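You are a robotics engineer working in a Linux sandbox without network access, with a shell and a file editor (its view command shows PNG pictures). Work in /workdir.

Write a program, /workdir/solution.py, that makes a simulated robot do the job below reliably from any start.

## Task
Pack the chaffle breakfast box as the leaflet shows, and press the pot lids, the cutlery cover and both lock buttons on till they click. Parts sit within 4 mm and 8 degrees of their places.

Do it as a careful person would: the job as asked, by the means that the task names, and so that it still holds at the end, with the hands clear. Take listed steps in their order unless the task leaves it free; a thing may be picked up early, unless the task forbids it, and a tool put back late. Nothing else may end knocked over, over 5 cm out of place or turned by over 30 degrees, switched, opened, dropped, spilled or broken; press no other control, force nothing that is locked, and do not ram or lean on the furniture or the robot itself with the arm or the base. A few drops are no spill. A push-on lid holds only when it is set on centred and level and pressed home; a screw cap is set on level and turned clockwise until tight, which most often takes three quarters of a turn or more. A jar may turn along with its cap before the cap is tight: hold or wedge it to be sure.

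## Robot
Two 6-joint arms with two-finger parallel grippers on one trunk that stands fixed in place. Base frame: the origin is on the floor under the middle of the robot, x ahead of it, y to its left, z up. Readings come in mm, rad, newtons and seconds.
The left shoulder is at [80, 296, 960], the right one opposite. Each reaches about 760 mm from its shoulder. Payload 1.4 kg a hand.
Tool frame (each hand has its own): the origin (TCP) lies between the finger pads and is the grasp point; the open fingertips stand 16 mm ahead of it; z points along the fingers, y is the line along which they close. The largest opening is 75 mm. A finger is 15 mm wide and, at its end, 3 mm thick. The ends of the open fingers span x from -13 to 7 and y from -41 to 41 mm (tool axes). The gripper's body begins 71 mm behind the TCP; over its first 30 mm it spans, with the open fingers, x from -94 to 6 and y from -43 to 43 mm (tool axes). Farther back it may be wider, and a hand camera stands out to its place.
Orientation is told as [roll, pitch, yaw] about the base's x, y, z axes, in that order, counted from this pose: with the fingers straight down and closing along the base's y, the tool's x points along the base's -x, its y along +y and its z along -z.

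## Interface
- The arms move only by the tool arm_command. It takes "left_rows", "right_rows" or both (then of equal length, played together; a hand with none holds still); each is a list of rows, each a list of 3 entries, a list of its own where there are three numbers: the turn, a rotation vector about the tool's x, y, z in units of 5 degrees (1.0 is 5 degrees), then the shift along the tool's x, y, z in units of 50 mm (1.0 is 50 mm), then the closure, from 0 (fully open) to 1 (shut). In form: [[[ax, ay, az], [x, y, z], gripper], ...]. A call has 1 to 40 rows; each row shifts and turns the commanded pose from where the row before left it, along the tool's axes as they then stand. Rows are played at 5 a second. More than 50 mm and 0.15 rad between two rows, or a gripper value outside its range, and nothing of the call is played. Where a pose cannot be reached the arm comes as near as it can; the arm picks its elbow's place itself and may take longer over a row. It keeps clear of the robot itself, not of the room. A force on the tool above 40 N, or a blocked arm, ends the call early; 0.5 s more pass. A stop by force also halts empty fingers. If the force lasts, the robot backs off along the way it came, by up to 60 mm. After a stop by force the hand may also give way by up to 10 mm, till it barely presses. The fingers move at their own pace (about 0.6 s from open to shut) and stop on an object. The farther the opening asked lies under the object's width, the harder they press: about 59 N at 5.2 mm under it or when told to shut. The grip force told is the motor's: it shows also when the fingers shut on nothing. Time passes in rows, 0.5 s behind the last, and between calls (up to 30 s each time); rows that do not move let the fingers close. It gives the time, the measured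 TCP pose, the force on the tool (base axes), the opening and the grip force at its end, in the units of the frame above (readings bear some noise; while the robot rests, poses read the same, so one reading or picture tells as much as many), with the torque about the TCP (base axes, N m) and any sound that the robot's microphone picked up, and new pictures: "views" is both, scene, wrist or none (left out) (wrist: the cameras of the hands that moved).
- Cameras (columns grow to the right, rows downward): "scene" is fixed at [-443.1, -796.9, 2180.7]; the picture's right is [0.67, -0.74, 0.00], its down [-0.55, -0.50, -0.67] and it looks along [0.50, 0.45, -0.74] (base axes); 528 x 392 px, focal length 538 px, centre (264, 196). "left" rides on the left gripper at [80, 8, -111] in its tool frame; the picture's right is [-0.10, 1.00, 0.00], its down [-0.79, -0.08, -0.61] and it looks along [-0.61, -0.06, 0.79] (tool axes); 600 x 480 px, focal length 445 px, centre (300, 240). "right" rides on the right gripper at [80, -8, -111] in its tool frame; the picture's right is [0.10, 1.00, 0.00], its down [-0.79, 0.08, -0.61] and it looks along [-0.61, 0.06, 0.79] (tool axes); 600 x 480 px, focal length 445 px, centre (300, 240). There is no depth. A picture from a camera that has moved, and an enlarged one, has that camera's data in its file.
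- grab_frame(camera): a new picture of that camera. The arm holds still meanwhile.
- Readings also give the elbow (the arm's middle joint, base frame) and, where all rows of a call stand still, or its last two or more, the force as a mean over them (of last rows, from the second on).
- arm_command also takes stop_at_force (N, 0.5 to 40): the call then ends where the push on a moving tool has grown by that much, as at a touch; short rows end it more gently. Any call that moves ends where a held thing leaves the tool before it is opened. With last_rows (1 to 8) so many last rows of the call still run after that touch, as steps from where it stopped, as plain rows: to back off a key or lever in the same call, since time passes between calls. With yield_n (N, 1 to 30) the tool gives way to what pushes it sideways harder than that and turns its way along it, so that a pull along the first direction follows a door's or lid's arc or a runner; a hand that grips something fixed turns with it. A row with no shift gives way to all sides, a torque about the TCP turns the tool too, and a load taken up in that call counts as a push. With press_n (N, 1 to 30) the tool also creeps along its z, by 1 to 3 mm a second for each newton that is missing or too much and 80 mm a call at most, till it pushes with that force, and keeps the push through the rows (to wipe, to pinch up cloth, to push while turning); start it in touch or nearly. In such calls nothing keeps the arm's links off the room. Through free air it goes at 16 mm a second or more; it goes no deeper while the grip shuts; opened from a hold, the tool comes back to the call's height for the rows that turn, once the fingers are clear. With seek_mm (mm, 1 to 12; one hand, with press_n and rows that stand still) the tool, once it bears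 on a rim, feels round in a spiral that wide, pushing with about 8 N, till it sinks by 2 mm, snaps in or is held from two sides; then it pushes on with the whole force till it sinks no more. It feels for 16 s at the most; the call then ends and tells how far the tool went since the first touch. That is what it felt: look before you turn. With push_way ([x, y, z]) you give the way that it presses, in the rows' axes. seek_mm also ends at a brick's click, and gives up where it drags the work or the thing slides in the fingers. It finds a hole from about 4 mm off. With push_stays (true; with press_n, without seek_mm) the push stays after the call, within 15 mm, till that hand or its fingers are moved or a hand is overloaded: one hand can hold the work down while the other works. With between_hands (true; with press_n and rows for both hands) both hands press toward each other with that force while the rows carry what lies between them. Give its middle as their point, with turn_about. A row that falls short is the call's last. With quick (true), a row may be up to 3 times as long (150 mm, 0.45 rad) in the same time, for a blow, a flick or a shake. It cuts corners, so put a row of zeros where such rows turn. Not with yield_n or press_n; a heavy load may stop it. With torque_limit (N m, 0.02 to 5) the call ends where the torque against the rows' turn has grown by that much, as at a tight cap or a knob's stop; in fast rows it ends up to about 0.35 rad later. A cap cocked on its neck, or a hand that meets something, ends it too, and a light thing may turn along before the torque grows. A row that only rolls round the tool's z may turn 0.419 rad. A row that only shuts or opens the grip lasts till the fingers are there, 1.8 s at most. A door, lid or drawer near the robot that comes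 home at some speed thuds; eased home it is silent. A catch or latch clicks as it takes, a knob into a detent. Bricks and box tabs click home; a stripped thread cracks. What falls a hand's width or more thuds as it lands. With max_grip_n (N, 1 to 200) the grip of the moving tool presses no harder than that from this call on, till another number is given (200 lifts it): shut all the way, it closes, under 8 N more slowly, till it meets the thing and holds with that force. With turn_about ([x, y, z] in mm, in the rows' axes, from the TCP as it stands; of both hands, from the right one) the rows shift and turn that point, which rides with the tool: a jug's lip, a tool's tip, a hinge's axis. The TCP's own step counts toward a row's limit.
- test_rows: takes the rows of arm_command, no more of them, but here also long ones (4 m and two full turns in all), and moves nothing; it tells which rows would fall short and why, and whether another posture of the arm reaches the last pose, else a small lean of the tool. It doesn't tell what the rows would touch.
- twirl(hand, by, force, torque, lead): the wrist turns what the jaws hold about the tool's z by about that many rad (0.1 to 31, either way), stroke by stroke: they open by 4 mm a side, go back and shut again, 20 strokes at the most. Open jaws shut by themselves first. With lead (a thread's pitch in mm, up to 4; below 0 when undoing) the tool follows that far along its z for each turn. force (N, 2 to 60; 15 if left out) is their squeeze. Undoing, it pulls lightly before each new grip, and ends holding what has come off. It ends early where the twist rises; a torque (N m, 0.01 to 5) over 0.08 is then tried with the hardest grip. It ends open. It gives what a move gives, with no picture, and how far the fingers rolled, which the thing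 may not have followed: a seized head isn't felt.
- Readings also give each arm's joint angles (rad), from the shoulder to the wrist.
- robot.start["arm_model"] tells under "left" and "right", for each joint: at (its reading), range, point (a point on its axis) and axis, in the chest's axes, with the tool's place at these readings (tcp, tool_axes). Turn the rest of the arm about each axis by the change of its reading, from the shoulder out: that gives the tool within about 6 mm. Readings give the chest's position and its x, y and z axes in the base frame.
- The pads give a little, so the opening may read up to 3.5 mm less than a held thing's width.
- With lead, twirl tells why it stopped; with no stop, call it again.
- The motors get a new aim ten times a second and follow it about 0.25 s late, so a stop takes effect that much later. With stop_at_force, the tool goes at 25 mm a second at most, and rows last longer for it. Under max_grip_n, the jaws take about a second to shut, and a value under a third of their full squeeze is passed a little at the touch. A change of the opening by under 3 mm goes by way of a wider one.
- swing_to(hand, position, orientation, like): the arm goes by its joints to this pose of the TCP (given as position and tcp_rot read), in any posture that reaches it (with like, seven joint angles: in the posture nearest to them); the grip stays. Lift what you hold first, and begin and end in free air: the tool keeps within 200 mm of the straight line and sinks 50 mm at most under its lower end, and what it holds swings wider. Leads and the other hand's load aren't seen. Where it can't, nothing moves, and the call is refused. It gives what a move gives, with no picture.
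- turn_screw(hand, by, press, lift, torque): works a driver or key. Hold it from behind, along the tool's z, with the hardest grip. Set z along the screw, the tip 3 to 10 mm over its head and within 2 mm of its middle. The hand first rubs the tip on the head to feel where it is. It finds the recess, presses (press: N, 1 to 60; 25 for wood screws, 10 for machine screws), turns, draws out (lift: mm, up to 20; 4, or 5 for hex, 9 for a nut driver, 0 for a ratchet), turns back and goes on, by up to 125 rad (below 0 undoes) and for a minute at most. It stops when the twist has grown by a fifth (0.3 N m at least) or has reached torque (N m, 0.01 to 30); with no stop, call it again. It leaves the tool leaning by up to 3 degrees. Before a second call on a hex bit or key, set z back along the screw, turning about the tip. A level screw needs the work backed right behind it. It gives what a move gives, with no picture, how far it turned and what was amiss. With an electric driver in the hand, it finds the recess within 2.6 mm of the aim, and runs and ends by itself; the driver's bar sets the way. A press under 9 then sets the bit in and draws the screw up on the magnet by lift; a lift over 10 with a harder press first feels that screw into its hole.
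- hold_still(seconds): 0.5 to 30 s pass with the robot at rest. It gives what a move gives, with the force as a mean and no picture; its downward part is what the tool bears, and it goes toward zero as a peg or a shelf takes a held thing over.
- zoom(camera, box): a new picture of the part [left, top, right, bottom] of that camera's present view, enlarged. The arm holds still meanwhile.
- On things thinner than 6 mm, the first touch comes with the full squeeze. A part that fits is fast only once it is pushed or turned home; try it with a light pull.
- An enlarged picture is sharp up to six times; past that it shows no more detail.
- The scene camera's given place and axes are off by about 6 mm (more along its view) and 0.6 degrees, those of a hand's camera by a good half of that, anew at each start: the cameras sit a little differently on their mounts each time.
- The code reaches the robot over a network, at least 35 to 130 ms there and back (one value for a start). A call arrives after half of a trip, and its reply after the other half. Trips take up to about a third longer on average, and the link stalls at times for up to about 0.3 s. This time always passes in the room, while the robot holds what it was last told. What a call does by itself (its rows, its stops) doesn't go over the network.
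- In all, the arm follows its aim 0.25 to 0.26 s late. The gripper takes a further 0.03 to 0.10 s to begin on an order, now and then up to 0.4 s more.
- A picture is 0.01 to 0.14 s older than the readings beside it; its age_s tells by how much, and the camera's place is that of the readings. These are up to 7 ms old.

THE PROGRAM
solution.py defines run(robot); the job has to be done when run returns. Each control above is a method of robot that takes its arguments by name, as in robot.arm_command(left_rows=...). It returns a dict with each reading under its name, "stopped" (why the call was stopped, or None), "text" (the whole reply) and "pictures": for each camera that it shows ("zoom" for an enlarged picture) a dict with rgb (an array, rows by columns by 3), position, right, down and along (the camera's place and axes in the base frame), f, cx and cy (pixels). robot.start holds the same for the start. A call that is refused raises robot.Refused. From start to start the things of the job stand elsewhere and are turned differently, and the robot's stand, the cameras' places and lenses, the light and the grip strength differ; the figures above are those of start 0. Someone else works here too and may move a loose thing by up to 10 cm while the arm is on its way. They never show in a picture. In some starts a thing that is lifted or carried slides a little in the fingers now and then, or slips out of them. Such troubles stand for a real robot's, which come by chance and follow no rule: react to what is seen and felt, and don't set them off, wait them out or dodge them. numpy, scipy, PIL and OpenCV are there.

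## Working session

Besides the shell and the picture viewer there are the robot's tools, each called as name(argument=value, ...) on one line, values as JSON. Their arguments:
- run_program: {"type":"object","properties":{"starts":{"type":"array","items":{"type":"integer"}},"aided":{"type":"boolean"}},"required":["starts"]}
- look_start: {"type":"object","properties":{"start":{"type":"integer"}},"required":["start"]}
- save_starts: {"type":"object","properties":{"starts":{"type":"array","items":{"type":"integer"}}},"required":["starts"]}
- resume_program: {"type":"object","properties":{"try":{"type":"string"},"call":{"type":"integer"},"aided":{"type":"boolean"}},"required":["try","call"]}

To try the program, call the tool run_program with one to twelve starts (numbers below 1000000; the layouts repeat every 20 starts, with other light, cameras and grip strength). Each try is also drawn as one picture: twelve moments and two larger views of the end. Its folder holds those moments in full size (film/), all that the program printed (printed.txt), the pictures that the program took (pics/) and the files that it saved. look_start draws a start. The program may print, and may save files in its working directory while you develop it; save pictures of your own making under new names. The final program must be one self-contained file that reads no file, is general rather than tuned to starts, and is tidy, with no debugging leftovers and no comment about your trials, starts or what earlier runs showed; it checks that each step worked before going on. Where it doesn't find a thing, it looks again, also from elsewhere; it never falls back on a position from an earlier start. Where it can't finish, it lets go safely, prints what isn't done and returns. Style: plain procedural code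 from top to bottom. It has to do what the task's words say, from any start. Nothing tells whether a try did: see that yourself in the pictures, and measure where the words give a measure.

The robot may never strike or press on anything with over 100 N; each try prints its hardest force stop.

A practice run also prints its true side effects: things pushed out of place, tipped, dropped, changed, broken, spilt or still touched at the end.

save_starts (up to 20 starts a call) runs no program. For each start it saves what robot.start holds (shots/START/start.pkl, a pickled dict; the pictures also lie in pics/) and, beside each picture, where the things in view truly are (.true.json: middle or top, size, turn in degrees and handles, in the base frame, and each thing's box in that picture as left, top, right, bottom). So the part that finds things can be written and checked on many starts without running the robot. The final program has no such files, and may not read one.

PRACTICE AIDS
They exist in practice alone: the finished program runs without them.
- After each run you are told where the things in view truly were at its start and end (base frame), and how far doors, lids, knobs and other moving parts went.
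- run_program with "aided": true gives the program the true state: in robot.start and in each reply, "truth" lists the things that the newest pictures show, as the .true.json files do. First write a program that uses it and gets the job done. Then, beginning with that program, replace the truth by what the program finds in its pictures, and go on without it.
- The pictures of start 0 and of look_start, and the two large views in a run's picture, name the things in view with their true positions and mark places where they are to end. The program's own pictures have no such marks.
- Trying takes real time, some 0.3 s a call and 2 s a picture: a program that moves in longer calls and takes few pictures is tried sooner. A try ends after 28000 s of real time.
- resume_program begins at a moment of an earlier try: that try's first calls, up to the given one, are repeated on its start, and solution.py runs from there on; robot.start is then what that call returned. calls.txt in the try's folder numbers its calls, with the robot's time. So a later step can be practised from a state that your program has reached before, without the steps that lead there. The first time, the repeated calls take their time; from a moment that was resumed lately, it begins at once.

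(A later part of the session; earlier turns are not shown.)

```bash
cd /workdir && cat src/j_handling.py src/k_job.py
```

```text
# ---------------------------------------------------------------- handling a part

SQUEEZE = {'sausage': 25, 'chaffle': 25, 'syrup pot': 35, 'cheese pot': 35}
ENTRY = {'long divider': 58, 'short divider': 58, 'sausage': 9, 'ice pack': 58, 'chaffle': 15, 'syrup pot': 7, 'cheese pot': 7,
         'pot lid': 9, 'lid': 16, 'button': 11, 'fork': 13, 'spoon': 13, 'cover': 10}
PRESSED = ('pot lid', 'button', 'cover')


def hover_over(hand, tool, least, maps):
    """The lowest pose, at least so far above a tool pose, in which the hand and its load are clear of everything."""
    tools = shift(z=np.r_[np.arange(least, 135, 8), np.arange(least, 0, -8)]) @ tool
    q = solve_joints(hand, tools)
    good = np.flatnonzero(joint_room(hand, q) > 0.005)
    if not len(good):
        return tool
    return tools[good[np.minimum(headroom(hand, q[good], maps), 4).argmax()]]


def rise(hand, least=HOVER, speed=90.):
    slide(hand, hover_over(hand, tool_pose(hand), least, relief()), speed)


def lower(hand, goal, heights, point=(0, 0, 0)):
    """Goes down by way of heights above a pose until something is in the way; tells how far above the pose it ends."""
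    for height in heights:
        slide(hand, shift(z=height) @ goal, 40.)
        left = (apply(tool_pose(hand), [point]) - apply(goal, [point]))[0, 2]
        if left > height + 5.5:
            break
    return left


def press(hand, goal, point):
    """Pushes a point that rides with the tool down, harder and harder, until there is a click; tells whether there was."""
    arm, heard, aside = ARMS[hand], WORLD['heard'], np.zeros(3)
    for force in (6, 11, 16, 21, 26, 31):
        spot = apply(tool_pose(hand), [point])[0]
        miss = spot - apply(goal, [point])[0]
        aside = aside - 0.5 * miss * [1, 1, 0]
        q = solve_joints(hand, shift(*aside[:2], miss[2]) @ goal)
        if joint_room(hand, q) < 0 or norm(miss[:2]) > 6 or WORLD['heard'] > heard:
            break
        torques = joint_screws(hand, links(hand, q)).T @ np.r_[0, 0, -force, np.cross(spot, [0, 0, -force])]
        aim = read_joints(hand, q) + arm['sag'] + torques / STIFFNESS + STICTION * np.tanh(torques / 500)
        send(hand, in_rows(hand, [arm['aim'], np.clip(aim, LOW, HIGH)], 0.15), rest=1)
    slide(hand, shift(z=(apply(tool_pose(hand), [point]) - apply(goal, [point]))[0, 2] + 1) @ goal)
    return WORLD['heard'] > heard


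def attach(hand, part, grips, grasp):
    """Notes that a hand holds a part; of the turns that leave the part alike, it is taken to be upright to the hand."""
    grasps = grasp @ KINDS[part['kind']]['alike']
    part.update(hand=hand, on=None, grasp=grasps[grasps[:, 2, 2].round(3).argmin()], which=grips['which'][0], width=grips['width'][0])
    ARMS[hand]['part'] = part


def let_go(hand, spare):
    part = ARMS[hand]['part']
    update_held()
    grip(hand, part['width'] + spare)
    ARMS[hand]['part'] = part['hand'] = None


def in_hand(part):
    """The grip in which a part is held, as a table of one."""
    return dict(which=np.array([part['which']]), grip=inverse(part['grasp'])[None], width=np.array([part['width']]), mark=np.zeros(1))


def check_hold(part, views):
    """Gives the part up for lost unless it is felt and seen between the fingers."""
    hand = part['hand']
    if ARMS[hand]['opening'] < part['width'] - 5.5 or not still_held(part, views):
        let_go(hand, 15)
        part['lost'] = True
        raise Setback(f'the {part["kind"]} is not in the {hand} hand')


def grab(hand, part, grips):
    """Brings the fingers round a part, after a last look at it, and shuts them."""
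    name, maps = part['kind'], relief()
    tool, opening = (v[0, 0] for v in taking(part, maps)['tools'](grips, grips['take']))
    on_part, before = inverse(part['pose']) @ tool, centre_of(part)
    grip(hand, opening)
    travel(hand, solve_joints(hand, hover_over(hand, tool, HOVER, maps)), maps, rest=1)
    tilted = part['pose'][2, 3] > TABLE + 1.5 or name in ('chaffle', 'sausage')
    warps, (support,) = observe([take(hand)], [(part, resting(part, 3, 3, 1.5 if tilted else 0.5))])
    if support < 0.42:
        part['lost'] = True
        raise Setback(f'the {name} is not where it was')
    goal = inverse(warps[hand]) @ part['pose'] @ on_part
    if norm(centre_of(part) - before) > 4 or comfort(hand, goal) < 0:
        raise Setback(f'the {name} has shifted')
    depth = max(apply(part['pose'], KINDS[name]['hull'])[:, 2].max() - apply(goal, fingers(opening))[:, 2].min(), 0)
    settle(hand, shift(z=min(depth + 4, HOVER)) @ goal, 1.2, 3)
    if lower(hand, goal, np.linspace(depth, 0, int(depth / 14) + 2)[1:]) > 5:
        raise Setback(f'the fingers met something beside the {name}')
    settle(hand, goal, 1., 3, 30.)
    grip(hand, 0, min(SQUEEZE.get(name, 200), 15 if grips['span'][0] > grips['width'][0] + 3 else 200))
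    if not grips['width'][0] - 5.5 < ARMS[hand]['opening'] < grips['span'][0] + 5:
        grip(hand, opening)
        raise Setback(f'the fingers did not shut on the {name}')
    miss = screw(unscrew(inverse(tool_pose(hand)) @ goal) * [1, 0, 1, 0, 1, 0])
    attach(hand, part, grips, miss @ inverse(grips['grip'][0]) @ grips['tool'][0] @ inverse(on_part))


def pick_up(hand, part, grips):
    grab(hand, part, grips)
    if grips['span'][0] > grips['width'][0] + 3:
        slide(hand, hover_over(hand, tool_pose(hand), 30, [WORLD['fixtures']]), 30.)
        grip(hand, 0, SQUEEZE.get(part['kind'], 200))
        rise(hand, 10)
    else:
        rise(hand, speed=60.)
    check_hold(part, [take(hand)])


def hand_over(part, plan):
    """Passes a part to the other hand."""
    giver, name, grips = part['hand'], part['kind'], plan['taken']
    taker, maps = OTHER[giver], relief()
    grip(taker, grips['width'][0] + 18)
    travel(giver, solve_joints(giver, plan['pose'] @ inverse(part['grasp'])), maps)
    travel(taker, solve_joints(taker, plan['pose'] @ grips['grip'][0] @ shift(z=-APPROACH)), maps, rest=1)
    views, before = [take(giver), take(taker)], inverse(part['grasp'])
    check_hold(part, views)
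    warps, _ = observe(views, [(part, gripped(part))])
    if norm((inverse(part['grasp']) - before)[:3, 3]) > 4:
        raise Setback(f'the {name} has slid in the fingers')
    goal = inverse(warps[taker]) @ warps[giver] @ part['pose'] @ grips['grip'][0]
    settle(taker, goal @ shift(z=-28), 1.2, 3)
    if norm(settle(taker, goal, 1., 4, 40.)) > 4:
        slide(taker, goal @ shift(z=-APPROACH))
        raise Setback(f'the {taker} hand met the {name}')
    grip(taker, 0, SQUEEZE.get(name, 200))
    if abs(ARMS[taker]['opening'] - grips['width'][0]) > 5.5:
        grip(taker, grips['width'][0] + 18)
        slide(taker, goal @ shift(z=-APPROACH))
        raise Setback(f'the {taker} hand did not get the {name}')
    let_go(giver, 14)
    attach(taker, part, grips, inverse(grips['grip'][0]))
    slide(giver, hover_back(giver))
    travel(giver, home(giver), maps)
    check_hold(part, [take(taker)])


def hover_back(hand):
    """The pose farthest back along the fingers that the arm can take."""
    tools = tool_pose(hand) @ shift(z=-np.arange(APPROACH + 10, 0, -10))
    return tools[(joint_room(hand, solve_joints(hand, tools)) > 0).argmax()]


def way_down(part, task):
    """The best way of setting a part down as it is held, in a table that is empty if there is none."""
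    best = with_task(part['hand'], in_hand(part), task, more=6)
    if len(best['mark']):
        best = together(best, with_task(part['hand'], in_hand(part), task, best['leave'], more=4))
    return best_of(best, 1)


def bearers(base):
    """A part and what it sits on, with their priors, from the bottom up."""
    if base is None:
        return []
    return bearers(base.get('on')) + [(base, resting(base, 1.5, 0.6, 0.2) if base['kind'] in ('box', 'lid') else resting(base, 1.5, 2))]


def look_at_both(hand, part, base, busy):
    """Pictures of a part and of the place for it from both hands."""
    update_held()
    cloud = KINDS[part['kind']]['cloud']
    cloud = cloud[::len(cloud) // 20 + 1]
    spots = np.vstack([apply(links(hand, q)[6] @ part['grasp'], cloud) for q in busy] if part['hand'] else [apply(part['pose'], cloud)])
    return (watch(OTHER[hand], spots + [0, 0, 1], busy, around(part)) if base else []) + [take(hand)]


def set_down(part, task, way, base=None):
    """Sets a held part down: into a seat on a base, or on the table."""
    hand, name = part['hand'], part['kind']
    pose, drop = task['poses'](way)[0], task['drop'](way)[0]
    seat = inverse(base['pose']) @ pose if base else pose
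    entry = max(ENTRY[name] if base else 0, drop)
    maps = relief()
    tool = shift(z=drop) @ pose @ inverse(part['grasp'])
    travel(hand, solve_joints(hand, hover_over(hand, tool, max(task['lift'] - drop, 10), maps)), maps, rest=1)
    for attempt in range(6):
        before = inverse(part['grasp'])
        views = look_at_both(hand, part, base, [true_joints(hand), solve_joints(hand, tool)])
        check_hold(part, views)
        warps, supports = observe(views, bearers(base) + [(part, gripped(part))])
        if base and supports[0] < 0.4:
            WORLD['box']['lost'] = True
            raise Setback('the box is not where it was')
        slid = unscrew(part['grasp'] @ before)
        goal = inverse(warps[hand]) @ (base['pose'] if base else np.eye(4)) @ seat @ inverse(part['grasp'])
        if norm(slid[:3]) > 4 or norm(slid[3:]) > 6 * DEG or comfort(hand, shift(z=drop) @ goal) < 0:
            raise Setback(f'the {name} has slid in the fingers')
        goal = shift(*RANDOM.normal(size=2) * 0.4 * max(attempt - 1, 0)) @ goal
        point = apply(part['grasp'], [KINDS[name]['middle']])[0]
        settle(hand, shift(z=entry + 4) @ goal, 0.6, 6, 50., point)
        end = drop if drop > 0.5 else -3.5
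        heights = [h for h in (entry - 2, entry - 7, *np.linspace(entry - 7, end, int(entry / 16) + 2)[1:-1]) if h > end + 2] + [end]
        if lower(hand, goal, heights, point) < drop + 3 or name in PRESSED and base:
            break
        slide(hand, shift(z=entry + 10) @ goal)
    else:
        rise(hand, 10)
        raise Setback(f'the {name} does not go in')
    clicked = name in PRESSED and base and press(hand, goal, point)
    if drop <= 0.5:
        slide(hand, shift(z=(tool_pose(hand) - goal)[2, 3]) @ goal)
    let_go(hand, 4 if base else 10)
    part.update(pose=(base['pose'] if base else np.eye(4)) @ seat, on=base, clicked=clicked)
    rise(hand, 40)


# ---------------------------------------------------------------- the job

# The leaflet's steps in their order: the part, what it goes on, and its seat there.
STEPS = ([('long divider', 'box', shift(z=FLOOR) @ about(2, np.pi / 2))]
         + [('short divider', 'box', shift(x, y, FLOOR)) for x, y in zip((-55, 55), DIVIDER_ROWS)]
         + [('sausage', 'box', shift(55.2, y, FLOOR + 0.2)) for y in SAUSAGE_ROWS[::-1]]
         + [('ice pack', 'box', shift(-55.2, 64.9, FLOOR))]
         + [('chaffle', 'box', shift(-55.2, y, FLOOR)) for y in CHAFFLE_ROWS]
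         + [(pot, 'box', shift(x, RING_ROW, FLOOR)) for pot, x in zip(('syrup pot', 'cheese pot'), RINGS)]
         + [('pot lid', pot, shift(z=29)) for pot in ('syrup pot', 'cheese pot')]
         + [('lid', 'box', shift(z=RIM))]
         + [('button', 'box', shift(x, 0, RIM + 4.9)) for x in PINS]
         + [('fork', 'lid', shift(0, 11.8, 4.2)), ('spoon', 'lid', shift(0, -11.8, 4.2)), ('cover', 'lid', shift(z=7.3))])
FLAT = ('dividers', 'lid', 'ice pack', 'rack', 'cover', 'board', 'cheese pot', 'syrup pot', 'fork', 'spoon', 'pot lid', 'button')
FIXED = ('rack', 'board', 'stand')


def lacking(name):
    return max(sum(step[0] == name for step in STEPS), 1) - sum(part['kind'] == name for part in PARTS)


def take_stock():
    """Looks over the table and finds all that is on it."""
    y = WORLD['box']['pose'][1, 3]
    views = survey((260, y - 520), (830, y + 600))
    map_table(views)
    low, high = table_corners()
    for names, flat in ((FLAT, True), (('ice pack', 'chaffle', 'sausage'), False)):
        for name in filter(lacking, names):
            PARTS.extend(dict(kind=name, pose=pose, hand=None) for pose in find(name, views, low - 40, high + 40, lacking(name), flat))
        if flat:
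            recalibrate(views, list(PARTS))
    for stand in [part for part in PARTS if part['kind'] == 'dividers']:
        stand['kind'] = 'stand'
        PARTS.extend(dict(kind=name, pose=stand['pose'] @ pose, hand=None) for name, pose in IN_STAND)
    for name, _, _ in STEPS:
        if lacking(name):
            PARTS.append(dict(kind=name, pose=None, hand=None))
            look_for(PARTS[-1])


def hands_for(pose):
    return [hand for hand in SIDE if norm((pose[:3, 3] - shoulder(hand))[:2]) < 800]


def choose_pick(part, task):
    """The hand and the grip for picking a part up: one that can set it down too, or else pass it on."""
    name, maps, options = part['kind'], relief(), []
    taken = {hand: leavings(hand, name, task) for hand in SIDE}
    for hand in hands_for(part['pose']):
        grips = picks(hand, part, maps)
        if len(grips['mark']):
            options.append((top_mark(grips) - 20, hand, grips))
            if len(taken[hand]['mark']):
                both = improved(hand, name, varied(grips, 250), [taking(part, maps), task])
                options.append((top_mark(both), hand, both))
    for mark, hand, grips in list(options):
        hope = mark + 20 + top_mark(taken[OTHER[hand]]) - 8
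        if 'leave' not in grips and hope > max(option[0] for option in options) and KINDS[name]['size'][0] > 60:
            plan = plan_handover(hand, name, grips, taken[OTHER[hand]], maps)
            if plan:
                options.append((plan['mark'] - 9.5, hand, plan['given']))
    if not options:
        raise Setback(f'no hand can get hold of the {name}')
    _, hand, grips = max(options, key=lambda option: option[0])
    return hand, some_of(grips, [0])


def change_grip(part, task, direct):
    """Passes a held part on, or stands it on the table, if that makes for a better grip; tells whether it did."""
    hand, name, maps = part['hand'], part['kind'], relief()
    taken, large = leavings(OTHER[hand], name, task), KINDS[name]['size'][0] > 60
    if large and top_mark(taken) - 7.5 > top_mark(direct):
        plan = plan_handover(hand, name, in_hand(part), taken, maps)
        if plan and plan['taken']['mark'][0] - 7.5 > top_mark(direct):
            hand_over(part, plan)
            return True
    if len(direct['mark']):
        return False
    if large and not len(taken['mark']) or 'divider' in name or part['which'] and name != 'lid':
        grips = best_of(square_grips(name, 1500))
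        plan = plan_handover(hand, name, in_hand(part), some_of(grips, grips['which'] == 0), maps)
        if plan:
            hand_over(part, plan)
            return True
    park = parking(part, maps, [OTHER[hand] if len(taken['mark']) else hand])
    way = way_down(part, park)
    if not len(way['mark']):
        raise Setback(f'there is no way to set the {name} down')
    set_down(part, park, way['leave'])
    return True


def recover(trouble):
    """Gets the hands clear after a setback and finds what has been lost."""
    print('setback:', trouble)
    for hand, arm in ARMS.items():
        update_held()
        if arm['part'] and arm['opening'] < arm['part']['width'] - 5.5:
            arm['part']['lost'] = True
            let_go(hand, 15)
        if headroom(hand, true_joints(hand)[None], relief())[0] < 0:
            rise(hand, 20)
    for part in PARTS:
        if part.pop('lost', False) or part['pose'] is None:
            find_box() if part is WORLD['box'] else look_for(part)


def persist(action, *arguments, tries=8):
    """Does an action, and tries it anew after each setback."""
    trouble = None
    for _ in range(tries):
        try:
            if trouble:
                recover(trouble)
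            return action(*arguments)
        except Setback as setback:
            trouble = setback
    raise trouble


def deliver(part, task_for, base=None):
    """Takes a part to where a task wants it, changing the grip on the way if need be; returns the hand that left it."""
    for _ in range(4):
        if not part['hand']:
            hand, grips = choose_pick(part, task_for(relief([part])))
            pick_up(hand, part, grips)
        hand, task = part['hand'], task_for(relief())
        way = way_down(part, task)
        if top_mark(way) > 2.5 or not change_grip(part, task, way):
            set_down(part, task, way['leave'], base)
            return hand
    raise Setback(f'no grip serves for the {part["kind"]}')


def box_goal():
    """Where the box is within easy reach with few things in the way, and those things."""
    box, others = WORLD['box']['pose'], standing([WORLD['box']])
    dx, dy = (v.ravel() for v in np.meshgrid(np.arange(0., -200, -5), np.arange(-100., 101, 10)))
    corners = apply(shift(dx, dy) @ box, panel(-55, 55, -65, 65, 0))[..., :2]
    far = np.min([norm(corners - shoulder(hand)[:2]) for hand in SIDE], 0).max(1)
    costs = (np.maximum(far - 515, 0) / 22) ** 2 + np.hypot(dx, dy) / 300 + 0.3 * (np.hypot(dx, dy) > 0)
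    costs[box[0, 3] + dx - 105 < table_corners()[0][0]] = np.inf
    shares, in_way = np.linspace(0.2, 1, 5)[:, None], []
    for part in others:
        points = apply(part['pose'], KINDS[part['kind']]['cloud'])
        local = abs(apply(inverse(shift(dx * shares, dy * shares) @ box), points)[..., :2]) - [111 + 24 * (points[:, 2].max() > TABLE + 48), 83]
        gaps = local.max(-1).min(-1)
        in_way.append((gaps.min(0) < min(6, gaps[:, dx ** 2 + dy ** 2 == 0].min() - 1)) | (gaps[-1] < (6 if part['kind'] in FIXED else 15)))
        costs += in_way[-1] * (100 if part['kind'] in FIXED or 'divider' in part['kind'] else 1 + KINDS[part['kind']]['size'][0] / 150)
    k = costs.argmin()
    return shift(dx[k], dy[k]) @ box, [part for part, hit in zip(others, in_way) if hit[k] and part['kind'] not in FIXED]


def drag_box(goal):
    """Draws the box over the table by its wall."""
    box, maps, options = WORLD['box'], relief(), []
    move = shift(*(goal - box['pose'])[:2, 3], 0.5)
    for hand in hands_for(box['pose']):
        grips = picks(hand, box, maps)
        ease = comfort(hand, move @ box['pose'] @ grips['tool'])
        options.append((hand, best_of({**grips, 'mark': np.where(ease > 0.2, grips['mark'] + ease, -np.inf)}, 1)))
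    hand, grips = max(options, key=lambda option: top_mark(option[1]))
    if not len(grips['mark']):
        raise Setback('no hand can get hold of the box')
    grab(hand, box, grips)
    try:
        slide(hand, move @ tool_pose(hand), 45.)
    finally:
        let_go(hand, 12)
        box['pose'] = shift(*box['pose'][:2, 3], TABLE) @ about(2, heading(box['pose']))
    rise(hand)
    if observe([take(hand)], [(box, resting(box, 4, 2, 0.2))])[1][0] < 0.4:
        box['lost'] = True
        raise Setback('the box has not followed the hand')


def bring_box_near():
    """Draws the box to where the arms reach into all of it, having put aside what is in the way."""
    box = WORLD['box']
    goal, in_way = box_goal()
    if norm((goal - box['pose'])[:2, 3]) < 8:
        return
    lane = [solid(np.vstack([apply(pose, block(-135, 135, -95, 95, 0, RIM)) for pose in (box['pose'], goal)]))]
    for part in in_way:
        deliver(part, lambda maps: parking(part, maps, list(SIDE), lane))
    drag_box(goal)


def seat_error(part, seat):
    """How far (mm) and by what angle (degrees) a part is off its seat."""
    shape, pose = KINDS[part['kind']], part['on']['pose'] @ seat
    turned_by = norm(unscrew(inverse(pose) @ part['pose'] @ shape['alike'])[:, 3:]).min()
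    return (centre_of(part) - apply(pose, [shape['middle']])[0]), turned_by / DEG


def pack(part, base, seat):
    """Puts a part into its seat and makes sure that it sits there."""
    hand = deliver(part, lambda maps: seating(part, base['pose'] @ seat, maps), base)
    views = look_at_both(hand, part, base, [true_joints(hand)])
    support = observe(views, bearers(base) + [(part, resting(part, 3, 4, 3))])[1][-1]
    miss, angle = seat_error(part, seat)
    if support < 0.35:
        part.update(lost=True, on=None)
        raise Setback(f'the {part["kind"]} is not in its seat')
    if norm(miss) > 3.3 or angle > 7:
        raise Setback(f'the {part["kind"]} sits {norm(miss):.1f} mm and {angle:.0f} degrees off')
    part['done'] = True


def do_step(name, on, seat):
    """One step of the leaflet, with the part of its kind that is best to be had."""
    base = next(part for part in PARTS if part['kind'] == on)
    spare = [part for part in PARTS if part['kind'] == name and not part.get('done')]

    def distance(part):
        return min(norm(centre_of(part) - shoulder(hand)) for hand in SIDE) * (-1 if 'divider' in name else 1)
    pack(min(spare, key=lambda part: (not part['hand'], not part.get('on'), distance(part))), base, seat)
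    if name == 'lid':
        lid = next(part for part in PARTS if part['kind'] == 'lid')
        lid['pose'] = lid['pose'] @ about(2, np.pi * ((inverse(base['pose']) @ lid['pose'])[0, 0] < 0))
```

run_program(starts=[3,9,0], aided=true)

```text
start 3: the program ran to its end; ended at 330 s after 254 calls; force stops 0; side effects: none; picture: runs/015_start3/film.png
truly, at the start (base frame, mm): breakfast box middle [556.0, -47.0, 778.0], turned -89.0 degrees; long divider middle [636.0, 182.0, 775.0], turned -103.0 degrees; short divider middle [605.0, 190.0, 775.0], turned -103.0 degrees; short divider middle [574.0, 197.0, 775.0], turned -103.0 degrees; ice pack middle [790.0, 367.0, 766.0], turned 100.0 degrees; chaffle half middle [499.0, 343.0, 763.0], turned 91.0 degrees; chaffle half middle [364.0, 101.0, 763.0], turned 10.0 degrees; chaffle half middle [403.0, 443.0, 763.0], turned -21.0 degrees; chaffle half middle [361.0, 357.0, 769.0], turned 173.0 degrees; sausage link middle [343.0, 296.0, 750.0], turned -7.0 degrees; sausage link middle [545.0, 420.0, 750.0], turned 101.0 degrees; syrup pot middle [362.0, -127.0, 759.0], turned 49.0 degrees; cream cheese pot middle [370.0, 42.0, 759.0], turned 81.0 degrees; breakfast box lid middle [598.0, -350.0, 748.0], turned -90.0 degrees; travel fork middle [398.0, -430.0, 744.0], turned -94.0 degrees; travel spoon middle [331.0, -376.0, 744.0], turned -92.0 degrees
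truly, at the end (base frame, mm): breakfast box middle [543.0, -46.0, 778.0], turned -89.0 degrees; long divider middle [636.0, 182.0, 775.0], turned -103.0 degrees; short divider middle [605.0, 190.0, 775.0], turned -103.0 degrees; short divider middle [574.0, 197.0, 775.0], turned -103.0 degrees; ice pack middle [790.0, 367.0, 766.0], turned 100.0 degrees; chaffle half middle [499.0, 343.0, 763.0], turned 91.0 degrees; chaffle half middle [364.0, 101.0, 763.0], turned 10.0 degrees; chaffle half middle [403.0, 443.0, 763.0], turned -21.0 degrees; chaffle half middle [361.0, 357.0, 769.0], turned 173.0 degrees; sausage link middle [343.0, 296.0, 750.0], turned -7.0 degrees; sausage link middle [545.0, 420.0, 750.0], turned 101.0 degrees; syrup pot middle [362.0, -127.0, 759.0], turned 49.0 degrees; cream cheese pot middle [370.0, 42.0, 759.0], turned 81.0 degrees; breakfast box lid middle [598.0, -350.0, 748.0], turned -90.0 degrees; travel fork middle [398.0, -430.0, 744.0], turned -94.0 degrees; travel spoon middle [331.0, -376.0, 744.0], turned -92.0 degrees
setback: the fingers did not shut on the box
setback: the fingers did not shut on the box
setback: the fingers did not shut on the box
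setback: the fingers did not shut on the box
setback: the fingers did not shut on the box
setback: the fingers did not shut on the box
setback: the fingers did not shut on the box
FAILED

start 9: the program ran to its end; ended at 299 s after 219 calls; force stops 0; side effects: bb short0 is still touched; picture: runs/015_start9/film.png
truly, at the start (base frame, mm): breakfast box middle [521.0, -342.0, 778.0], turned -89.0 degrees; long divider middle [659.0, -118.0, 775.0], turned -113.0 degrees; short divider middle [630.0, -106.0, 775.0], turned -113.0 degrees; short divider middle [600.0, -93.0, 775.0], turned -113.0 degrees; ice pack middle [564.0, 21.0, 766.0], turned -165.0 degrees; chaffle half middle [289.0, -204.0, 763.0], turned 109.0 degrees; chaffle half middle [523.0, -132.0, 763.0], turned 106.0 degrees; chaffle half middle [665.0, 96.0, 763.0], turned 49.0 degrees; chaffle half middle [445.0, 144.0, 763.0], turned 156.0 degrees; sausage link middle [359.0, 81.0, 759.0], turned 80.0 degrees; sausage link middle [473.0, 12.0, 750.0], turned 114.0 degrees; syrup pot middle [359.0, -381.0, 759.0], turned -24.0 degrees; cream cheese pot middle [282.0, 26.0, 759.0], turned -179.0 degrees; breakfast box lid middle [544.0, -680.0, 748.0], turned -92.0 degrees; travel fork middle [349.0, -684.0, 744.0], turned -88.0 degrees; travel spoon middle [303.0, -700.0, 744.0], turned -90.0 degrees
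truly, at the end (base frame, mm): breakfast box middle [516.0, -341.0, 778.0], turned -89.0 degrees; long divider middle [518.0, -342.0, 771.0], turned -180.0 degrees; short divider middle [563.0, -285.0, 792.0], turned -89.0 degrees; short divider middle [616.0, -76.0, 775.0], turned -147.0 degrees; ice pack middle [564.0, 21.0, 766.0], turned -165.0 degrees; chaffle half middle [289.0, -204.0, 763.0], turned 109.0 degrees; chaffle half middle [523.0, -132.0, 763.0], turned 106.0 degrees; chaffle half middle [665.0, 96.0, 763.0], turned 49.0 degrees; chaffle half middle [445.0, 144.0, 763.0], turned 156.0 degrees; sausage link middle [359.0, 81.0, 759.0], turned 80.0 degrees; sausage link middle [473.0, 12.0, 750.0], turned 114.0 degrees; syrup pot middle [359.0, -381.0, 759.0], turned -24.0 degrees; cream cheese pot middle [282.0, 26.0, 759.0], turned -179.0 degrees; breakfast box lid middle [544.0, -680.0, 748.0], turned -92.0 degrees; travel fork middle [349.0, -684.0, 744.0], turned -88.0 degrees; travel spoon middle [303.0, -700.0, 744.0], turned -90.0 degrees
setback: the fingers did not shut on the box
setback: the fingers did not shut on the box
setback: the fingers did not shut on the box
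setback: the short divider is not where it was
setback: the right arm stopped: out of reach
setback: the right arm stopped: out of reach
FAILED

start 0: the program ran to its end; ended at 142 s after 87 calls; force stops 0; side effects: bb pot1 is still touched; picture: runs/015_start0/film.png
truly, at the start (base frame, mm): breakfast box middle [571.0, 8.0, 778.0], turned -94.0 degrees; long divider middle [729.0, 254.0, 775.0], turned -118.0 degrees; short divider middle [701.0, 269.0, 775.0], turned -118.0 degrees; short divider middle [673.0, 285.0, 775.0], turned -118.0 degrees; ice pack middle [613.0, 460.0, 766.0], turned -78.0 degrees; chaffle half middle [434.0, 163.0, 768.0], turned 118.0 degrees; chaffle half middle [551.0, 385.0, 763.0], turned -179.0 degrees; chaffle half middle [555.0, 273.0, 746.0], turned -71.0 degrees; chaffle half middle [333.0, 328.0, 763.0], turned 76.0 degrees; sausage link middle [375.0, 517.0, 750.0], turned -45.0 degrees; sausage link middle [688.0, 450.0, 750.0], turned 55.0 degrees; cream cheese pot middle [437.0, 53.0, 759.0], turned 82.0 degrees; breakfast box lid middle [595.0, -306.0, 748.0], turned -89.0 degrees; travel fork middle [400.0, -338.0, 744.0], turned -94.0 degrees; travel spoon middle [340.0, -366.0, 744.0], turned -82.0 degrees; pot lid middle [345.0, 89.0, 745.0], turned 102.0 degrees
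truly, at the end (base frame, mm): breakfast box middle [571.0, 8.0, 778.0], turned -94.0 degrees; long divider middle [729.0, 254.0, 775.0], turned -118.0 degrees; short divider middle [701.0, 269.0, 775.0], turned -118.0 degrees; chaffle half middle [434.0, 163.0, 768.0], turned 118.0 degrees; chaffle half middle [551.0, 385.0, 763.0], turned -179.0 degrees; chaffle half middle [555.0, 273.0, 746.0], turned -71.0 degrees; chaffle half middle [333.0, 328.0, 763.0], turned 76.0 degrees; sausage link middle [688.0, 450.0, 750.0], turned 55.0 degrees; syrup pot middle [364.0, -37.0, 759.0], turned 80.0 degrees; cream cheese pot middle [433.0, 55.0, 804.0], turned 81.0 degrees; breakfast box lid middle [595.0, -306.0, 748.0], turned -89.0 degrees; travel fork middle [400.0, -338.0, 744.0], turned -94.0 degrees; travel spoon middle [340.0, -366.0, 744.0], turned -82.0 degrees; pot lid middle [345.0, 89.0, 745.0], turned 102.0 degrees; pot lid middle [422.0, -189.0, 745.0], turned 117.0 degrees; cutlery cover middle [459.0, -372.0, 746.0], turned -90.0 degrees
FAILED
```

```bash
cd /workdir && for s in 3 9 0; do echo == $s; cut -c1-260 runs/015_start$s/log.txt | head -90; done
```

```text
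== 3
   6.2 c4 p0 find_box
   8.6 c6 p1 find_box -> [536. -56. 740.]
 123.6 c77 p35 === CHECKPOINT step -1 call 77 cpu 27
 123.6 c77 p35 box_goal -> [551. -44.] [ 476. -104.] ['pot lid', 'button', 'button']
 123.6 c77 p35 grab right pot lid [383. -49. 745.] mark 15.13 which 0 span 45 lean1 roll0 at [ 3.  0. 17.] slant [ 0. -0.  0.  0.  0.  0.]
 133.3 c81 p36  observe pot lid s0.84 d[-0.8  0.  -0.6 -0.  -0.  -1.4] warp [ 0.  -0.1 -1.7 -0.  -0.  -0. ] truth-mine [0.  1.  0.9]
 136.7 c84 p36  lower -> [0.] left 1.16 F [1. 0. 0.] xy [0.7 0.9]
 139.0 c86 p36 grab -> opening 44.00
 140.5 c88 p37 way_down -> 3.77
 140.5 c88 p37 set_down right pot lid [ 460. -485.  740.] drop 0.00 lean1 roll0
 144.5 c90 p38  observe pot lid s0.95 d[ 0.1  1.5 -1.1  0.3  0.2  0.1] warp [-0.  0.  0.  0. -0. -0.] truth-mine [-1.   3.7  1.6]
 151.4 c97 p38  lower -> [-3.5] left -1.90 F [-4.  2.  2.] xy [-1.2  0. ]
 154.6 c100 p38 grab right button [ 435. -157.  747.] mark 16.06 which 0 span 20 lean17 roll0 at [ 7.  0. 18.] slant [ 0. -0.  0.  0.  0.  0.]
 161.1 c103 p39  observe button s1.00 d[ 0.8  0.5 -0.3  0.  -0.   0.1] warp [-0.2 -0.  -0.7 -0.   0.   0. ] 
 163.8 c105 p39  lower -> [0.] left -0.43 F [-2. -1.  0.] xy [-1.  -0.2]
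 165.6 c107 p39 grab -> opening 18.50
 167.2 c109 p40 way_down -> 4.43
 167.2 c109 p40 set_down right button [ 385. -300.  740.] drop 0.00 lean17 roll0
 169.6 c111 p41  observe button s1.00 d[ 0.6  0.4 -1.7 -0.1  0.6  0.1] warp [ 0.  0.  0.  0.  0. -0.] 
 172.9 c114 p41  lower -> [-3.5] left -2.66 F [-0.  0.  3.] xy [0.5 0.3]
 176.2 c117 p41 grab right button [ 437. -100.  747.] mark 15.86 which 0 span 20 lean21 roll0 at [-8.  0. 17.] slant [0. 0. 0. 0. 0. 0.]
 182.8 c120 p42  observe button s0.93 d[-0.7  0.2 -0.3  0.  -0.   0.3] warp [-0.3 -0.  -0.7  0.  -0.   0. ] 
 186.3 c123 p42  lower -> [7.4 0. ] left 1.25 F [0. 0. 1.] xy [ 0.5 -0.5]
 188.1 c125 p42 grab -> opening 18.60
 189.7 c127 p43 way_down -> 4.27
 189.7 c127 p43 set_down right button [335. -55. 740.] drop 0.00 lean21 roll0
 191.7 c129 p44  observe button s1.00 d[ 1.   0.4 -1.4 -0.2  0.9  0. ] warp [ 0.  0.  0. -0.  0. -0.] 
 195.1 c132 p44  lower -> [-3.5] left -2.75 F [-0. -0.  2.] xy [0.8 0.5]
 198.4 c135 p44 grab right box [551. -44. 779.] mark 9.10 which 1 span 3 lean0 roll0 at [  4. -82.  49.] slant [0. 0. 0. 0. 0. 0.]
 202.8 c138 p45  observe box s0.74 d[ 2.1  0.1 -0.4 -0.1 -0.  -0.4] warp [-0.1  0.  -1.   0.2 -0.  -0. ] truth-mine [-0.  -0.  -0.5]
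 207.3 c142 p45  lower -> [19.3  9.6  0. ] left 0.37 F [2. 3. 1.] xy [0.6 0.6]
 212.0 c147 p45 recover !!! the fingers did not shut on the box
 213.2 c148 p45 box_goal -> [551. -46.] [ 476. -106.] ['pot lid']
 213.2 c148 p45 grab right pot lid [ 358. -215.  745.] mark 15.08 which 0 span 45 lean0 roll0 at [ 0.  0. 17.] slant [0. 0. 0. 0. 0. 0.]
 218.8 c151 p46  observe pot lid s0.92 d[-0.4  0.6 -0.6  0.  -0.   0.1] warp [-0.   0.  -1.5 -0.  -0.   0. ] truth-mine [269.6  99.1   0.8]
 221.2 c153 p46  lower -> [0.] left -0.03 F [-2. -2.  3.] xy [-0.8 -0. ]
 224.4 c156 p46 grab -> opening 43.60
 226.0 c158 p47 way_down -> 3.73
 226.0 c158 p47 set_down right pot lid [ 340. -250.  740.] drop 0.00 lean0 roll0
 227.6 c160 p48  observe pot lid s0.88 d[ 0.2 -0.8 -1.2 -0.4 -0.   0.1] warp [ 0.  0. -0.  0. -0.  0.] truth-mine [236.7 120.3 -43.3]
 232.7 c165 p48  lower -> [-3.5] left -3.30 F [-4. -2.  3.] xy [-1.1 -0.1]
 236.2 c168 p48 grab right box [551. -46. 778.] mark 8.87 which 1 span 3 lean2 roll0 at [  4. -82.  52.] slant [ 0.  0.  0.  0.  0. -0.]
 239.7 c171 p49  observe box s0.75 d[-1.3 -2.6  0.  -0.1  0.   0.1] warp [ 0.1 -0.2  0.1  0.1  0.   0. ] truth-mine [ 0.  -0.  -0.6]
 243.3 c174 p49  lower -> [12.8  0. ] left 0.59 F [-3. -2.  1.] xy [-0.2 -0.5]
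 246.5 c177 p49 recover !!! the fingers did not shut on the box
 247.8 c178 p49 box_goal -> [548. -44.] [ 473. -104.] []
 247.8 c178 p49 grab right box [548. -44. 779.] mark 8.93 which 1 span 3 lean1 roll0 at [  4. -82.  60.] slant [0. 0. 0. 0. 0. 0.]
 251.7 c181 p50  observe box s0.76 d[-0.3 -1.6  0.1 -0.1 -0.   0.1] warp [ 0.  -0.1  0.2  0.  -0.   0. ] truth-mine [ 0.  -0.  -0.5]
 257.3 c186 p50  lower -> [8.4 0. ] left -0.45 F [-3. -2.  0.] xy [-0.3 -0.7]
 260.4 c189 p50  settle -> [0.8 1.2 1.2]
 262.4 c191 p50 recover !!! the fingers did not shut on the box
 263.8 c192 p50 box_goal -> [547. -44.] [ 477. -104.] []
 263.8 c192 p50 grab right box [547. -44. 779.] mark 9.30 which 1 span 3 lean1 roll0 at [  4. -82.  51.] slant [0. 0. 0. 0. 0. 0.]
 267.6 c195 p51  observe box s0.74 d[ 0.6 -2.  -0.1 -0.1 -0.  -0.2] warp [-0.  -0.1 -0.3  0.1 -0.  -0. ] truth-mine [ 0.   0.  -0.5]
 272.9 c200 p51  lower -> [13.6  0. ] left 0.25 F [4. 2. 0.] xy [-0.7 -0.1]
 275.8 c203 p51 recover !!! the fingers did not shut on the box
 277.0 c204 p51 box_goal -> [545. -45.] [ 475. -105.] []
 277.0 c204 p51 grab right box [545. -45. 778.] mark 9.30 which 1 span 3 lean1 roll0 at [  4. -82.  61.] slant [0. 0. 0. 0. 0. 0.]
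 280.0 c207 p52  observe box s0.77 d[-0.7 -1.3 -0.   0.1 -0.  -0.1] warp [ 0.1 -0.1 -0.  -0.1  0.   0. ] truth-mine [ 0.  -0.  -0.6]
 285.4 c212 p52  lower -> [8.2 0. ] left 1.02 F [-3. -2.  2.] xy [-0.2 -0. ]
 289.9 c217 p52 recover !!! the fingers did not shut on the box
 291.3 c218 p52 box_goal -> [543. -44.] [ 473. -104.] []
 291.3 c218 p52 grab right box [544. -44. 778.] mark 9.32 which 1 span 3 lean4 roll0 at [  4. -82.  58.] slant [ 0. -0.  0.  0.  0. -0.]
 295.4 c221 p53  observe box s0.74 d[ 1.7 -1.2 -0.1 -0.1  0.  -0.3] warp [-0.1 -0.1 -0.2  0.1  0.  -0. ] truth-mine [ 0.   0.  -0.5]
 299.8 c225 p53  lower -> [10.2  0. ] left 0.01 F [0. 1. 1.] xy [-0.6 -0.6]
 302.8 c228 p53 recover !!! the fingers did not shut on the box
 304.1 c229 p53 box_goal -> [542. -46.] [ 477. -106.] []
 304.1 c229 p53 grab right box [543. -46. 778.] mark 9.33 which 1 span 3 lean1 roll0 at [  4. -82.  47.] slant [0. 0. 0. 0. 0. 0.]
 307.4 c232 p54  observe box s0.77 d[-2.  -2.5 -0.2  0.1 -0.   0.2] warp [ 0.1 -0.2 -0.5 -0.   0.   0. ] truth-mine [-0.   0.  -0.6]
 310.5 c235 p54  settle -> [-0.3 -1.  -1.9]
 313.6 c238 p54  lower -> [20.5 10.2  0. ] left -0.43 F [-2. -1.  1.] xy [0.4 0.5]
 316.4 c241 p54 recover !!! the fingers did not shut on the box
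 317.8 c242 p54 box_goal -> [540. -44.] [ 475. -104.] []
 317.8 c242 p54 grab right box [540. -44. 778.] mark 9.30 which 1 span 3 lean0 roll0 at [  4. -82.  50.] slant [ 0.  0.  0.  0.  0. -0.]
 321.5 c245 p55  observe box s0.77 d[ 0.4 -2.5 -0.1 -0.  -0.  -0.3] warp [-0.  -0.2 -0.3  0.1 -0.  -0. ] truth-mine [-0.   0.  -0.5]
 326.7 c250 p55  lower -> [13.9  0. ] left -0.62 F [-1. -1.  1.] xy [0.2 1.1]
 330.4 c254 p55 Traceback (most recent call last):
  File "/workdir/dev/drv.py", line 90, in main
    if WORLD['step']<0 and last>=0: core.persist(core.bring_box_near); checkpoint(0)
                                    ~~~~~~~~~~~~^^^^^^^^^^^^^^^^^^^^^
  File "/workdir/dev/core.py", line 2150, in persist
    raise trouble
  File "/workdir/dev/core.py", line 2147, in persist
    return action(*arguments)
  File "/workdir/dev/core.py", line 2218, in bring_box_near
    drag_box(goal)
    ~~~~~~~~^^^^^^
  File "/workdir/dev/core.py", line 2197, in drag_box
    grab(hand, box, grips)
    ~~~~^^^^^^^^^^^^^^^^^^
== 9
   5.0 c4 p0 find_box
  10.5 c8 p2 find_box -> [ 513. -344.  740.]
 131.9 c77 p35 === CHECKPOINT step -1 call 77 cpu 29
 131.9 c77 p35 box_goal -> [ 516. -343.] [ 501. -343.] []
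 131.9 c77 p35 grab right box [ 516. -343.  779.] mark 9.32 which 1 span 3 lean1 roll0 at [  4. -82.  49.] slant [0. 0. 0. 0. 0. 0.]
 137.2 c80 p36  observe box s0.78 d[ 1.4 -0.4  0.1 -0.1 -0.1 -0.1] warp [-0.1 -0.   0.2  0.  -0.  -0. ] truth-mine [ 0.   0.  -0.5]
 143.2 c86 p36  lower -> [19.   9.5  0. ] left -0.25 F [-0. -0.  1.] xy [-0.8  0.1]
 147.0 c90 p36 recover !!! the fingers did not shut on the box
 148.5 c91 p36 box_goal -> [ 516. -344.] [ 501. -344.] []
 148.5 c91 p36 grab right box [ 516. -344.  779.] mark 8.91 which 1 span 3 lean1 roll0 at [  4. -82.  42.] slant [0. 0. 0. 0. 0. 0.]
 152.2 c94 p37  observe box s0.78 d[-0.4 -1.1  0.1 -0.  -0.1  0. ] warp [ 0.  -0.1  0.3  0.  -0.1  0. ] truth-mine [ 0.   0.  -0.5]
 156.5 c98 p37  lower -> [23.9 11.9  0. ] left -0.52 F [-0.  1.  2.] xy [-0.5  0.2]
 159.4 c101 p37 recover !!! the fingers did not shut on the box
 161.0 c102 p37 box_goal -> [ 515. -344.] [ 500. -344.] []
 161.0 c102 p37 grab right box [ 515. -344.  779.] mark 8.87 which 1 span 3 lean0 roll0 at [  4. -82.  41.] slant [-0.  0.  0. -0.  0. -0.]
 165.1 c105 p38  observe box s0.77 d[-0.1 -1.3  0.2 -0.1 -0.1  0.1] warp [ 0.  -0.1  0.4  0.1 -0.   0. ] truth-mine [-0.   0.  -0.5]
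 170.2 c110 p38  lower -> [24. 12.  0.] left -0.05 F [-0. -1.  1.] xy [ 0.7 -0.4]
 173.1 c113 p38 recover !!! the fingers did not shut on the box
 174.9 c114 p38 box_goal -> [ 514. -344.] [ 514. -344.] []
 177.5 c115 p38 === CHECKPOINT step 0 call 115 cpu 38
 177.5 c115 p38 ##### STEP 0 long divider
 177.5 c115 p38 grab right long divider [ 655. -120.  775.] mark 13.90 which 0 span 6 lean45 roll0 at [29.  0. 51.] slant [ 0.   0.5 -0.   5.6 -0.   5.7]
 183.0 c118 p39  observe long divider s0.62 d[ 0.2 -0.4 -0.3  0.2 -0.1 -0.2] warp [-0.1 -0.  -0.1 -0.  -0.   0. ] truth-mine [ 2.6  2.7 -0.8]
 187.5 c122 p39  lower -> [8.9 0. ] left -0.06 F [ 0. -0.  1.] xy [ 0.5 -0.2]
 189.6 c124 p39 grab -> opening 2.00
 191.2 c126 p40 way_down -> 4.32
 191.2 c126 p40 set_down right long divider [ 514. -344.  744.] drop 0.00 lean45 roll0
 197.0 c130 p42  observe box s0.68 d[-0.5 -1.  -0.   0.1 -0.  -0. ] long divider s0.85 d[-0.9 -0.5  0.  -0.1  0.2  0.5] warp [ 0.2 -0.3 -0.1 -0.   0.2 -0. ] truth-mine [ 0.6 -1.   0.5]
 206.7 c139 p42  lower -> [56.  51.  37.4 23.8 10.1 -3.5] left -1.03 F [-1.  0.  4.] xy [0.9 0.2]
 209.9 c144 p44 observe box s0.70 d[-0.1 -0.1  0.   0.   0.   0.2] long divider s0.79 d[-0.8  0.9 -0.8  0.9  0.1 -0.3] warp [ 0.2 -0.3  0.3  0.2  0.1  0.1] truth-mine [0.4 0.1 1.8]
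 209.9 c144 p44 seat_error -> long divider [ 0.9 -0.6 -0.8] 1.00
 212.4 c145 p44 === CHECKPOINT step 1 call 145 cpu 43
 212.4 c145 p44 ##### STEP 1 short divider
 212.4 c145 p44 grab right short divider [ 626. -107.  775.] mark 7.35 which 0 span 3 lean43 roll0 at [18.  0. 52.] slant [ 0. -0.  0.  0.  0. -0.]
 222.1 c149 p45  observe short divider s0.11 d[0. 0. 0. 0. 0. 0.] warp [ 0.  0.  0. -0. -0.  0.] truth-mine [ 1.9  5.9 -0.8]
 222.1 c149 p45 recover !!! the short divider is not where it was
 222.1 c149 p45  look_for short divider
 234.1 c159 p50  look_for -> [ 631. -109.  772.] [-0.   -0.12  0.99]
 234.1 c159 p50 grab right short divider [ 631. -109.  772.] mark 12.13 which 0 span 14 lean36 roll5 at [-7.  0. 49.] slant [ 0.   1.2 -0.  17.5  0.  19.2]
 239.3 c162 p51  observe short divider s0.98 d[-2.  -0.6  0.9 -0.5  0.2  0.4] warp [ 0.2 -0.1  0.1  0.   0.  -0. ] truth-mine [1.9 0.2 1.4]
 242.8 c165 p51  lower -> [11.4  0. ] left -0.28 F [1. 2. 0.] xy [-0.4  0.2]
 245.3 c168 p51  settle -> [-0.9 -0.3 -2.1]
 249.1 c169 p51 grab -> opening 2.60
 253.2 c173 p52 still_held True slid [-6.3  0.1 -0.7 -0.2 -3.2  0.2]
 253.2 c173 p52 way_down -> 3.78
 253.2 c173 p52 set_down right short divider [ 560. -288.  743.] drop 0.00 lean35 roll0
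 259.1 c177 p54  observe box s0.71 d[-0.2 -0.4 -0.1  0.1  0.   0.1] short divider s0.90 d[ 2.2  0.1 -0.3  0.3 -0.3  0.3] warp [ 0.3 -0.  -0.3 -0.1  0.  -0. ] truth-mine [1.  0.1 1.5]
 267.5 #54 STOP t: 268.5
left_position: [425.9, -242.7, 915.2]
left_tcp_rot: [-0.572, -0.697, 0.185]
left_wrist_force: [-1.7, 1.8, -0.1]
left_ft_torque: [0.0, -0.03, -0.02]
left_opening: 75.3
left_grasp_force: 0.2
left_joint angles: [1.005, 1.009, 0.0, 0.801, 0.503, 1.874, 0.845]
left_elbow: [187.6, 93.3, 1098.2]
right_position: [560.6, -283.1, 795.2]
right_tcp_rot: [0.01, -0.636, 1.531]
right_wrist_force: [0.5, 
 269.4 c187 p54 recover !!! the right arm stopped: out of reach
 271.1 c188 p54 way_down -> 3.96
 271.1 c188 p54 set_down right short divider [ 559. -287.  743.] drop 0.00 lean36 roll0
 272.4 c191 p56  observe box s0.74 d[-0.  -0.1 -0.1  0.   0.   0. ] short divider s0.85 d[ 0.3 -0.   0.  -0.1  0.2  0.1] warp [ 0.1  0.1 -0.3 -0.1  0.1 -0. ] truth-mine [ 1.1 -0.5  1. ]
 278.7 c197 p56  settle -> [-0.7 -0.3 -1.8]
 282.8 #56 STOP t: 283.6
left_position: [426.6, -243.4, 915.6]
left_tcp_rot: [-0.574, -0.696, 0.187]
left_wrist_force: [-1.9, 2.7, -0.6]
left_ft_torque: [0.02, -0.01, 0.01]
left_opening: 75.3
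left_grasp_force: 0.0
left_joint angles: [1.005, 1.011, 0.0, 0.798, 0.503, 1.874, 0.845]
left_elbow: [188.2, 95.9, 1101.1]
right_position: [560.5, -282.2, 812.6]
right_tcp_rot: [0.012, -0.634, 1.531]
right_wrist_force: [-2.4
 284.5 c203 p56 recover !!! the right arm stopped: out of reach
 285.9 c204 p56 way_down -> 4.01
 285.9 c204 p56 set_down right short divider [ 559. -287.  743.] drop 0.00 lean35 roll0
 287.3 c207 p58  observe box s0.77 d[ 0.2 -0.2 -0.1  0.1  0.  -0. ] short divider s0.84 d[ 0.2  0.   0.1  0.  -0.1  0. ] warp [ 0.3  0.1 -0.4 -0.1  0.1 -0.1] truth-mine [ 0.9 -0.2  0.9]
 293.7 c213 p58  settle -> [ 0.4 -0.1  2. ]
 297.7 #58 STOP t: 298.5
left_position: [426.6, -243.6, 915.7]
left_tcp_rot: [-0.576, -0.697, 0.189]
left_wrist_force: [-1.3, 1.6, 0.7]
left_ft_torque: [0.01, 0.01, 0.03]
left_opening: 75.3
left_grasp_force: 0.0
left_joint angles: [1.005, 1.012, 0.0, 0.796, 0.503, 1.874, 0.845]
left_elbow: [189.4, 93.5, 1101.4]
== 0
   5.1 c4 p0 find_box
   7.5 c6 p1 find_box -> [571.  -1. 740.]
 125.0 c75 p34 === CHECKPOINT step -1 call 75 cpu 26
 125.0 c75 p34 box_goal -> [561.   8.] [411. -72.] ['cheese pot', 'syrup pot', 'pot lid', 'button']
 125.0 c75 p34 grab left cheese pot [426.  53. 759.] mark 15.56 which 0 span 38 lean0 roll0 at [ 2.  0. 38.] slant [0. 0. 0. 0. 0. 0.]
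 132.0 c78 p35  observe cheese pot s0.96 d[-0.4 -1.1 -0.1 -0.1 -0.1  0.2] warp [ 0.   0.1 -0.3 -0.   0.1  0. ] truth-mine [-2.   2.1  0.9]
 133.6 c79 p35  settle -> [-0.5  0.  -1.8]
 135.5 c81 p35  lower -> [7.7 0. ] left -0.49 F [-1. -1.  1.] xy [-0.1 -0.5]
 138.2 c84 p35  settle -> [-1.4  0.7 -2.2]
 139.8 c85 p35 grab -> opening 36.60
 141.4 c87 p36 way_down -> 4.09
 141.4 c87 p36 set_down left cheese pot [345. 160. 740.] drop 0.00 lean1 roll0
 141.4 c87 p36 Traceback (most recent call last):
  File "/workdir/dev/drv.py", line 90, in main
    if WORLD['step']<0 and last>=0: core.persist(core.bring_box_near); checkpoint(0)
                                    ~~~~~~~~~~~~^^^^^^^^^^^^^^^^^^^^^
  File "/workdir/dev/core.py", line 2147, in persist
    return action(*arguments)
  File "/workdir/dev/core.py", line 2217, in bring_box_near
    deliver(part, lambda maps: parking(part, maps, list(SIDE), lane))
    ~~~~~~~^^^^^^^^^^^^^^^^^^^^^^^^^^^^^^^^^^^^^^^^^^^^^^^^^^^^^^^^^^
  File "/workdir/dev/core.py", line 2162, in deliver
    set_down(part, task, way['leave'], base)
    ~~~~~~~~^^^^^^^^^^^^^^^^^^^^^^^^^^^^^^^^
  File "/workdir/dev/drv.py", line 27, in g
    try: r=f(*a,**k)
           ~^^^^^^^^
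  File "/workdir/dev/core.py", line 2000, in set_down
    travel(hand, solve_joints(hand, hover_over(hand, tool, max(task['lift'] - drop, 10), maps)), maps, rest=1)
    ~~~~~~^^^^^^^^^^^^^^^^^^^^^^^^^^^^^^^^^^^^^^^^^^^^^^^^^^^^^^^^^^^^^^^^^^^^^^^^^^^^^^^^^^^^^^^^^^^^^^^^^^^^
  File "/workdir/dev/core.py", line 677, in travel
    way = None if crowded else route(hand, goal, maps, level) or route(hand, goal, maps)
                               ^^^^^^^^^^^^^^^^^^^^^^^^^^^^^^^^^^^^^^^^^^^^^^^^^^^^^^^^^
ValueError: The truth value of an array with more than one element is ambiguous. Use a.any() or a.all()
```

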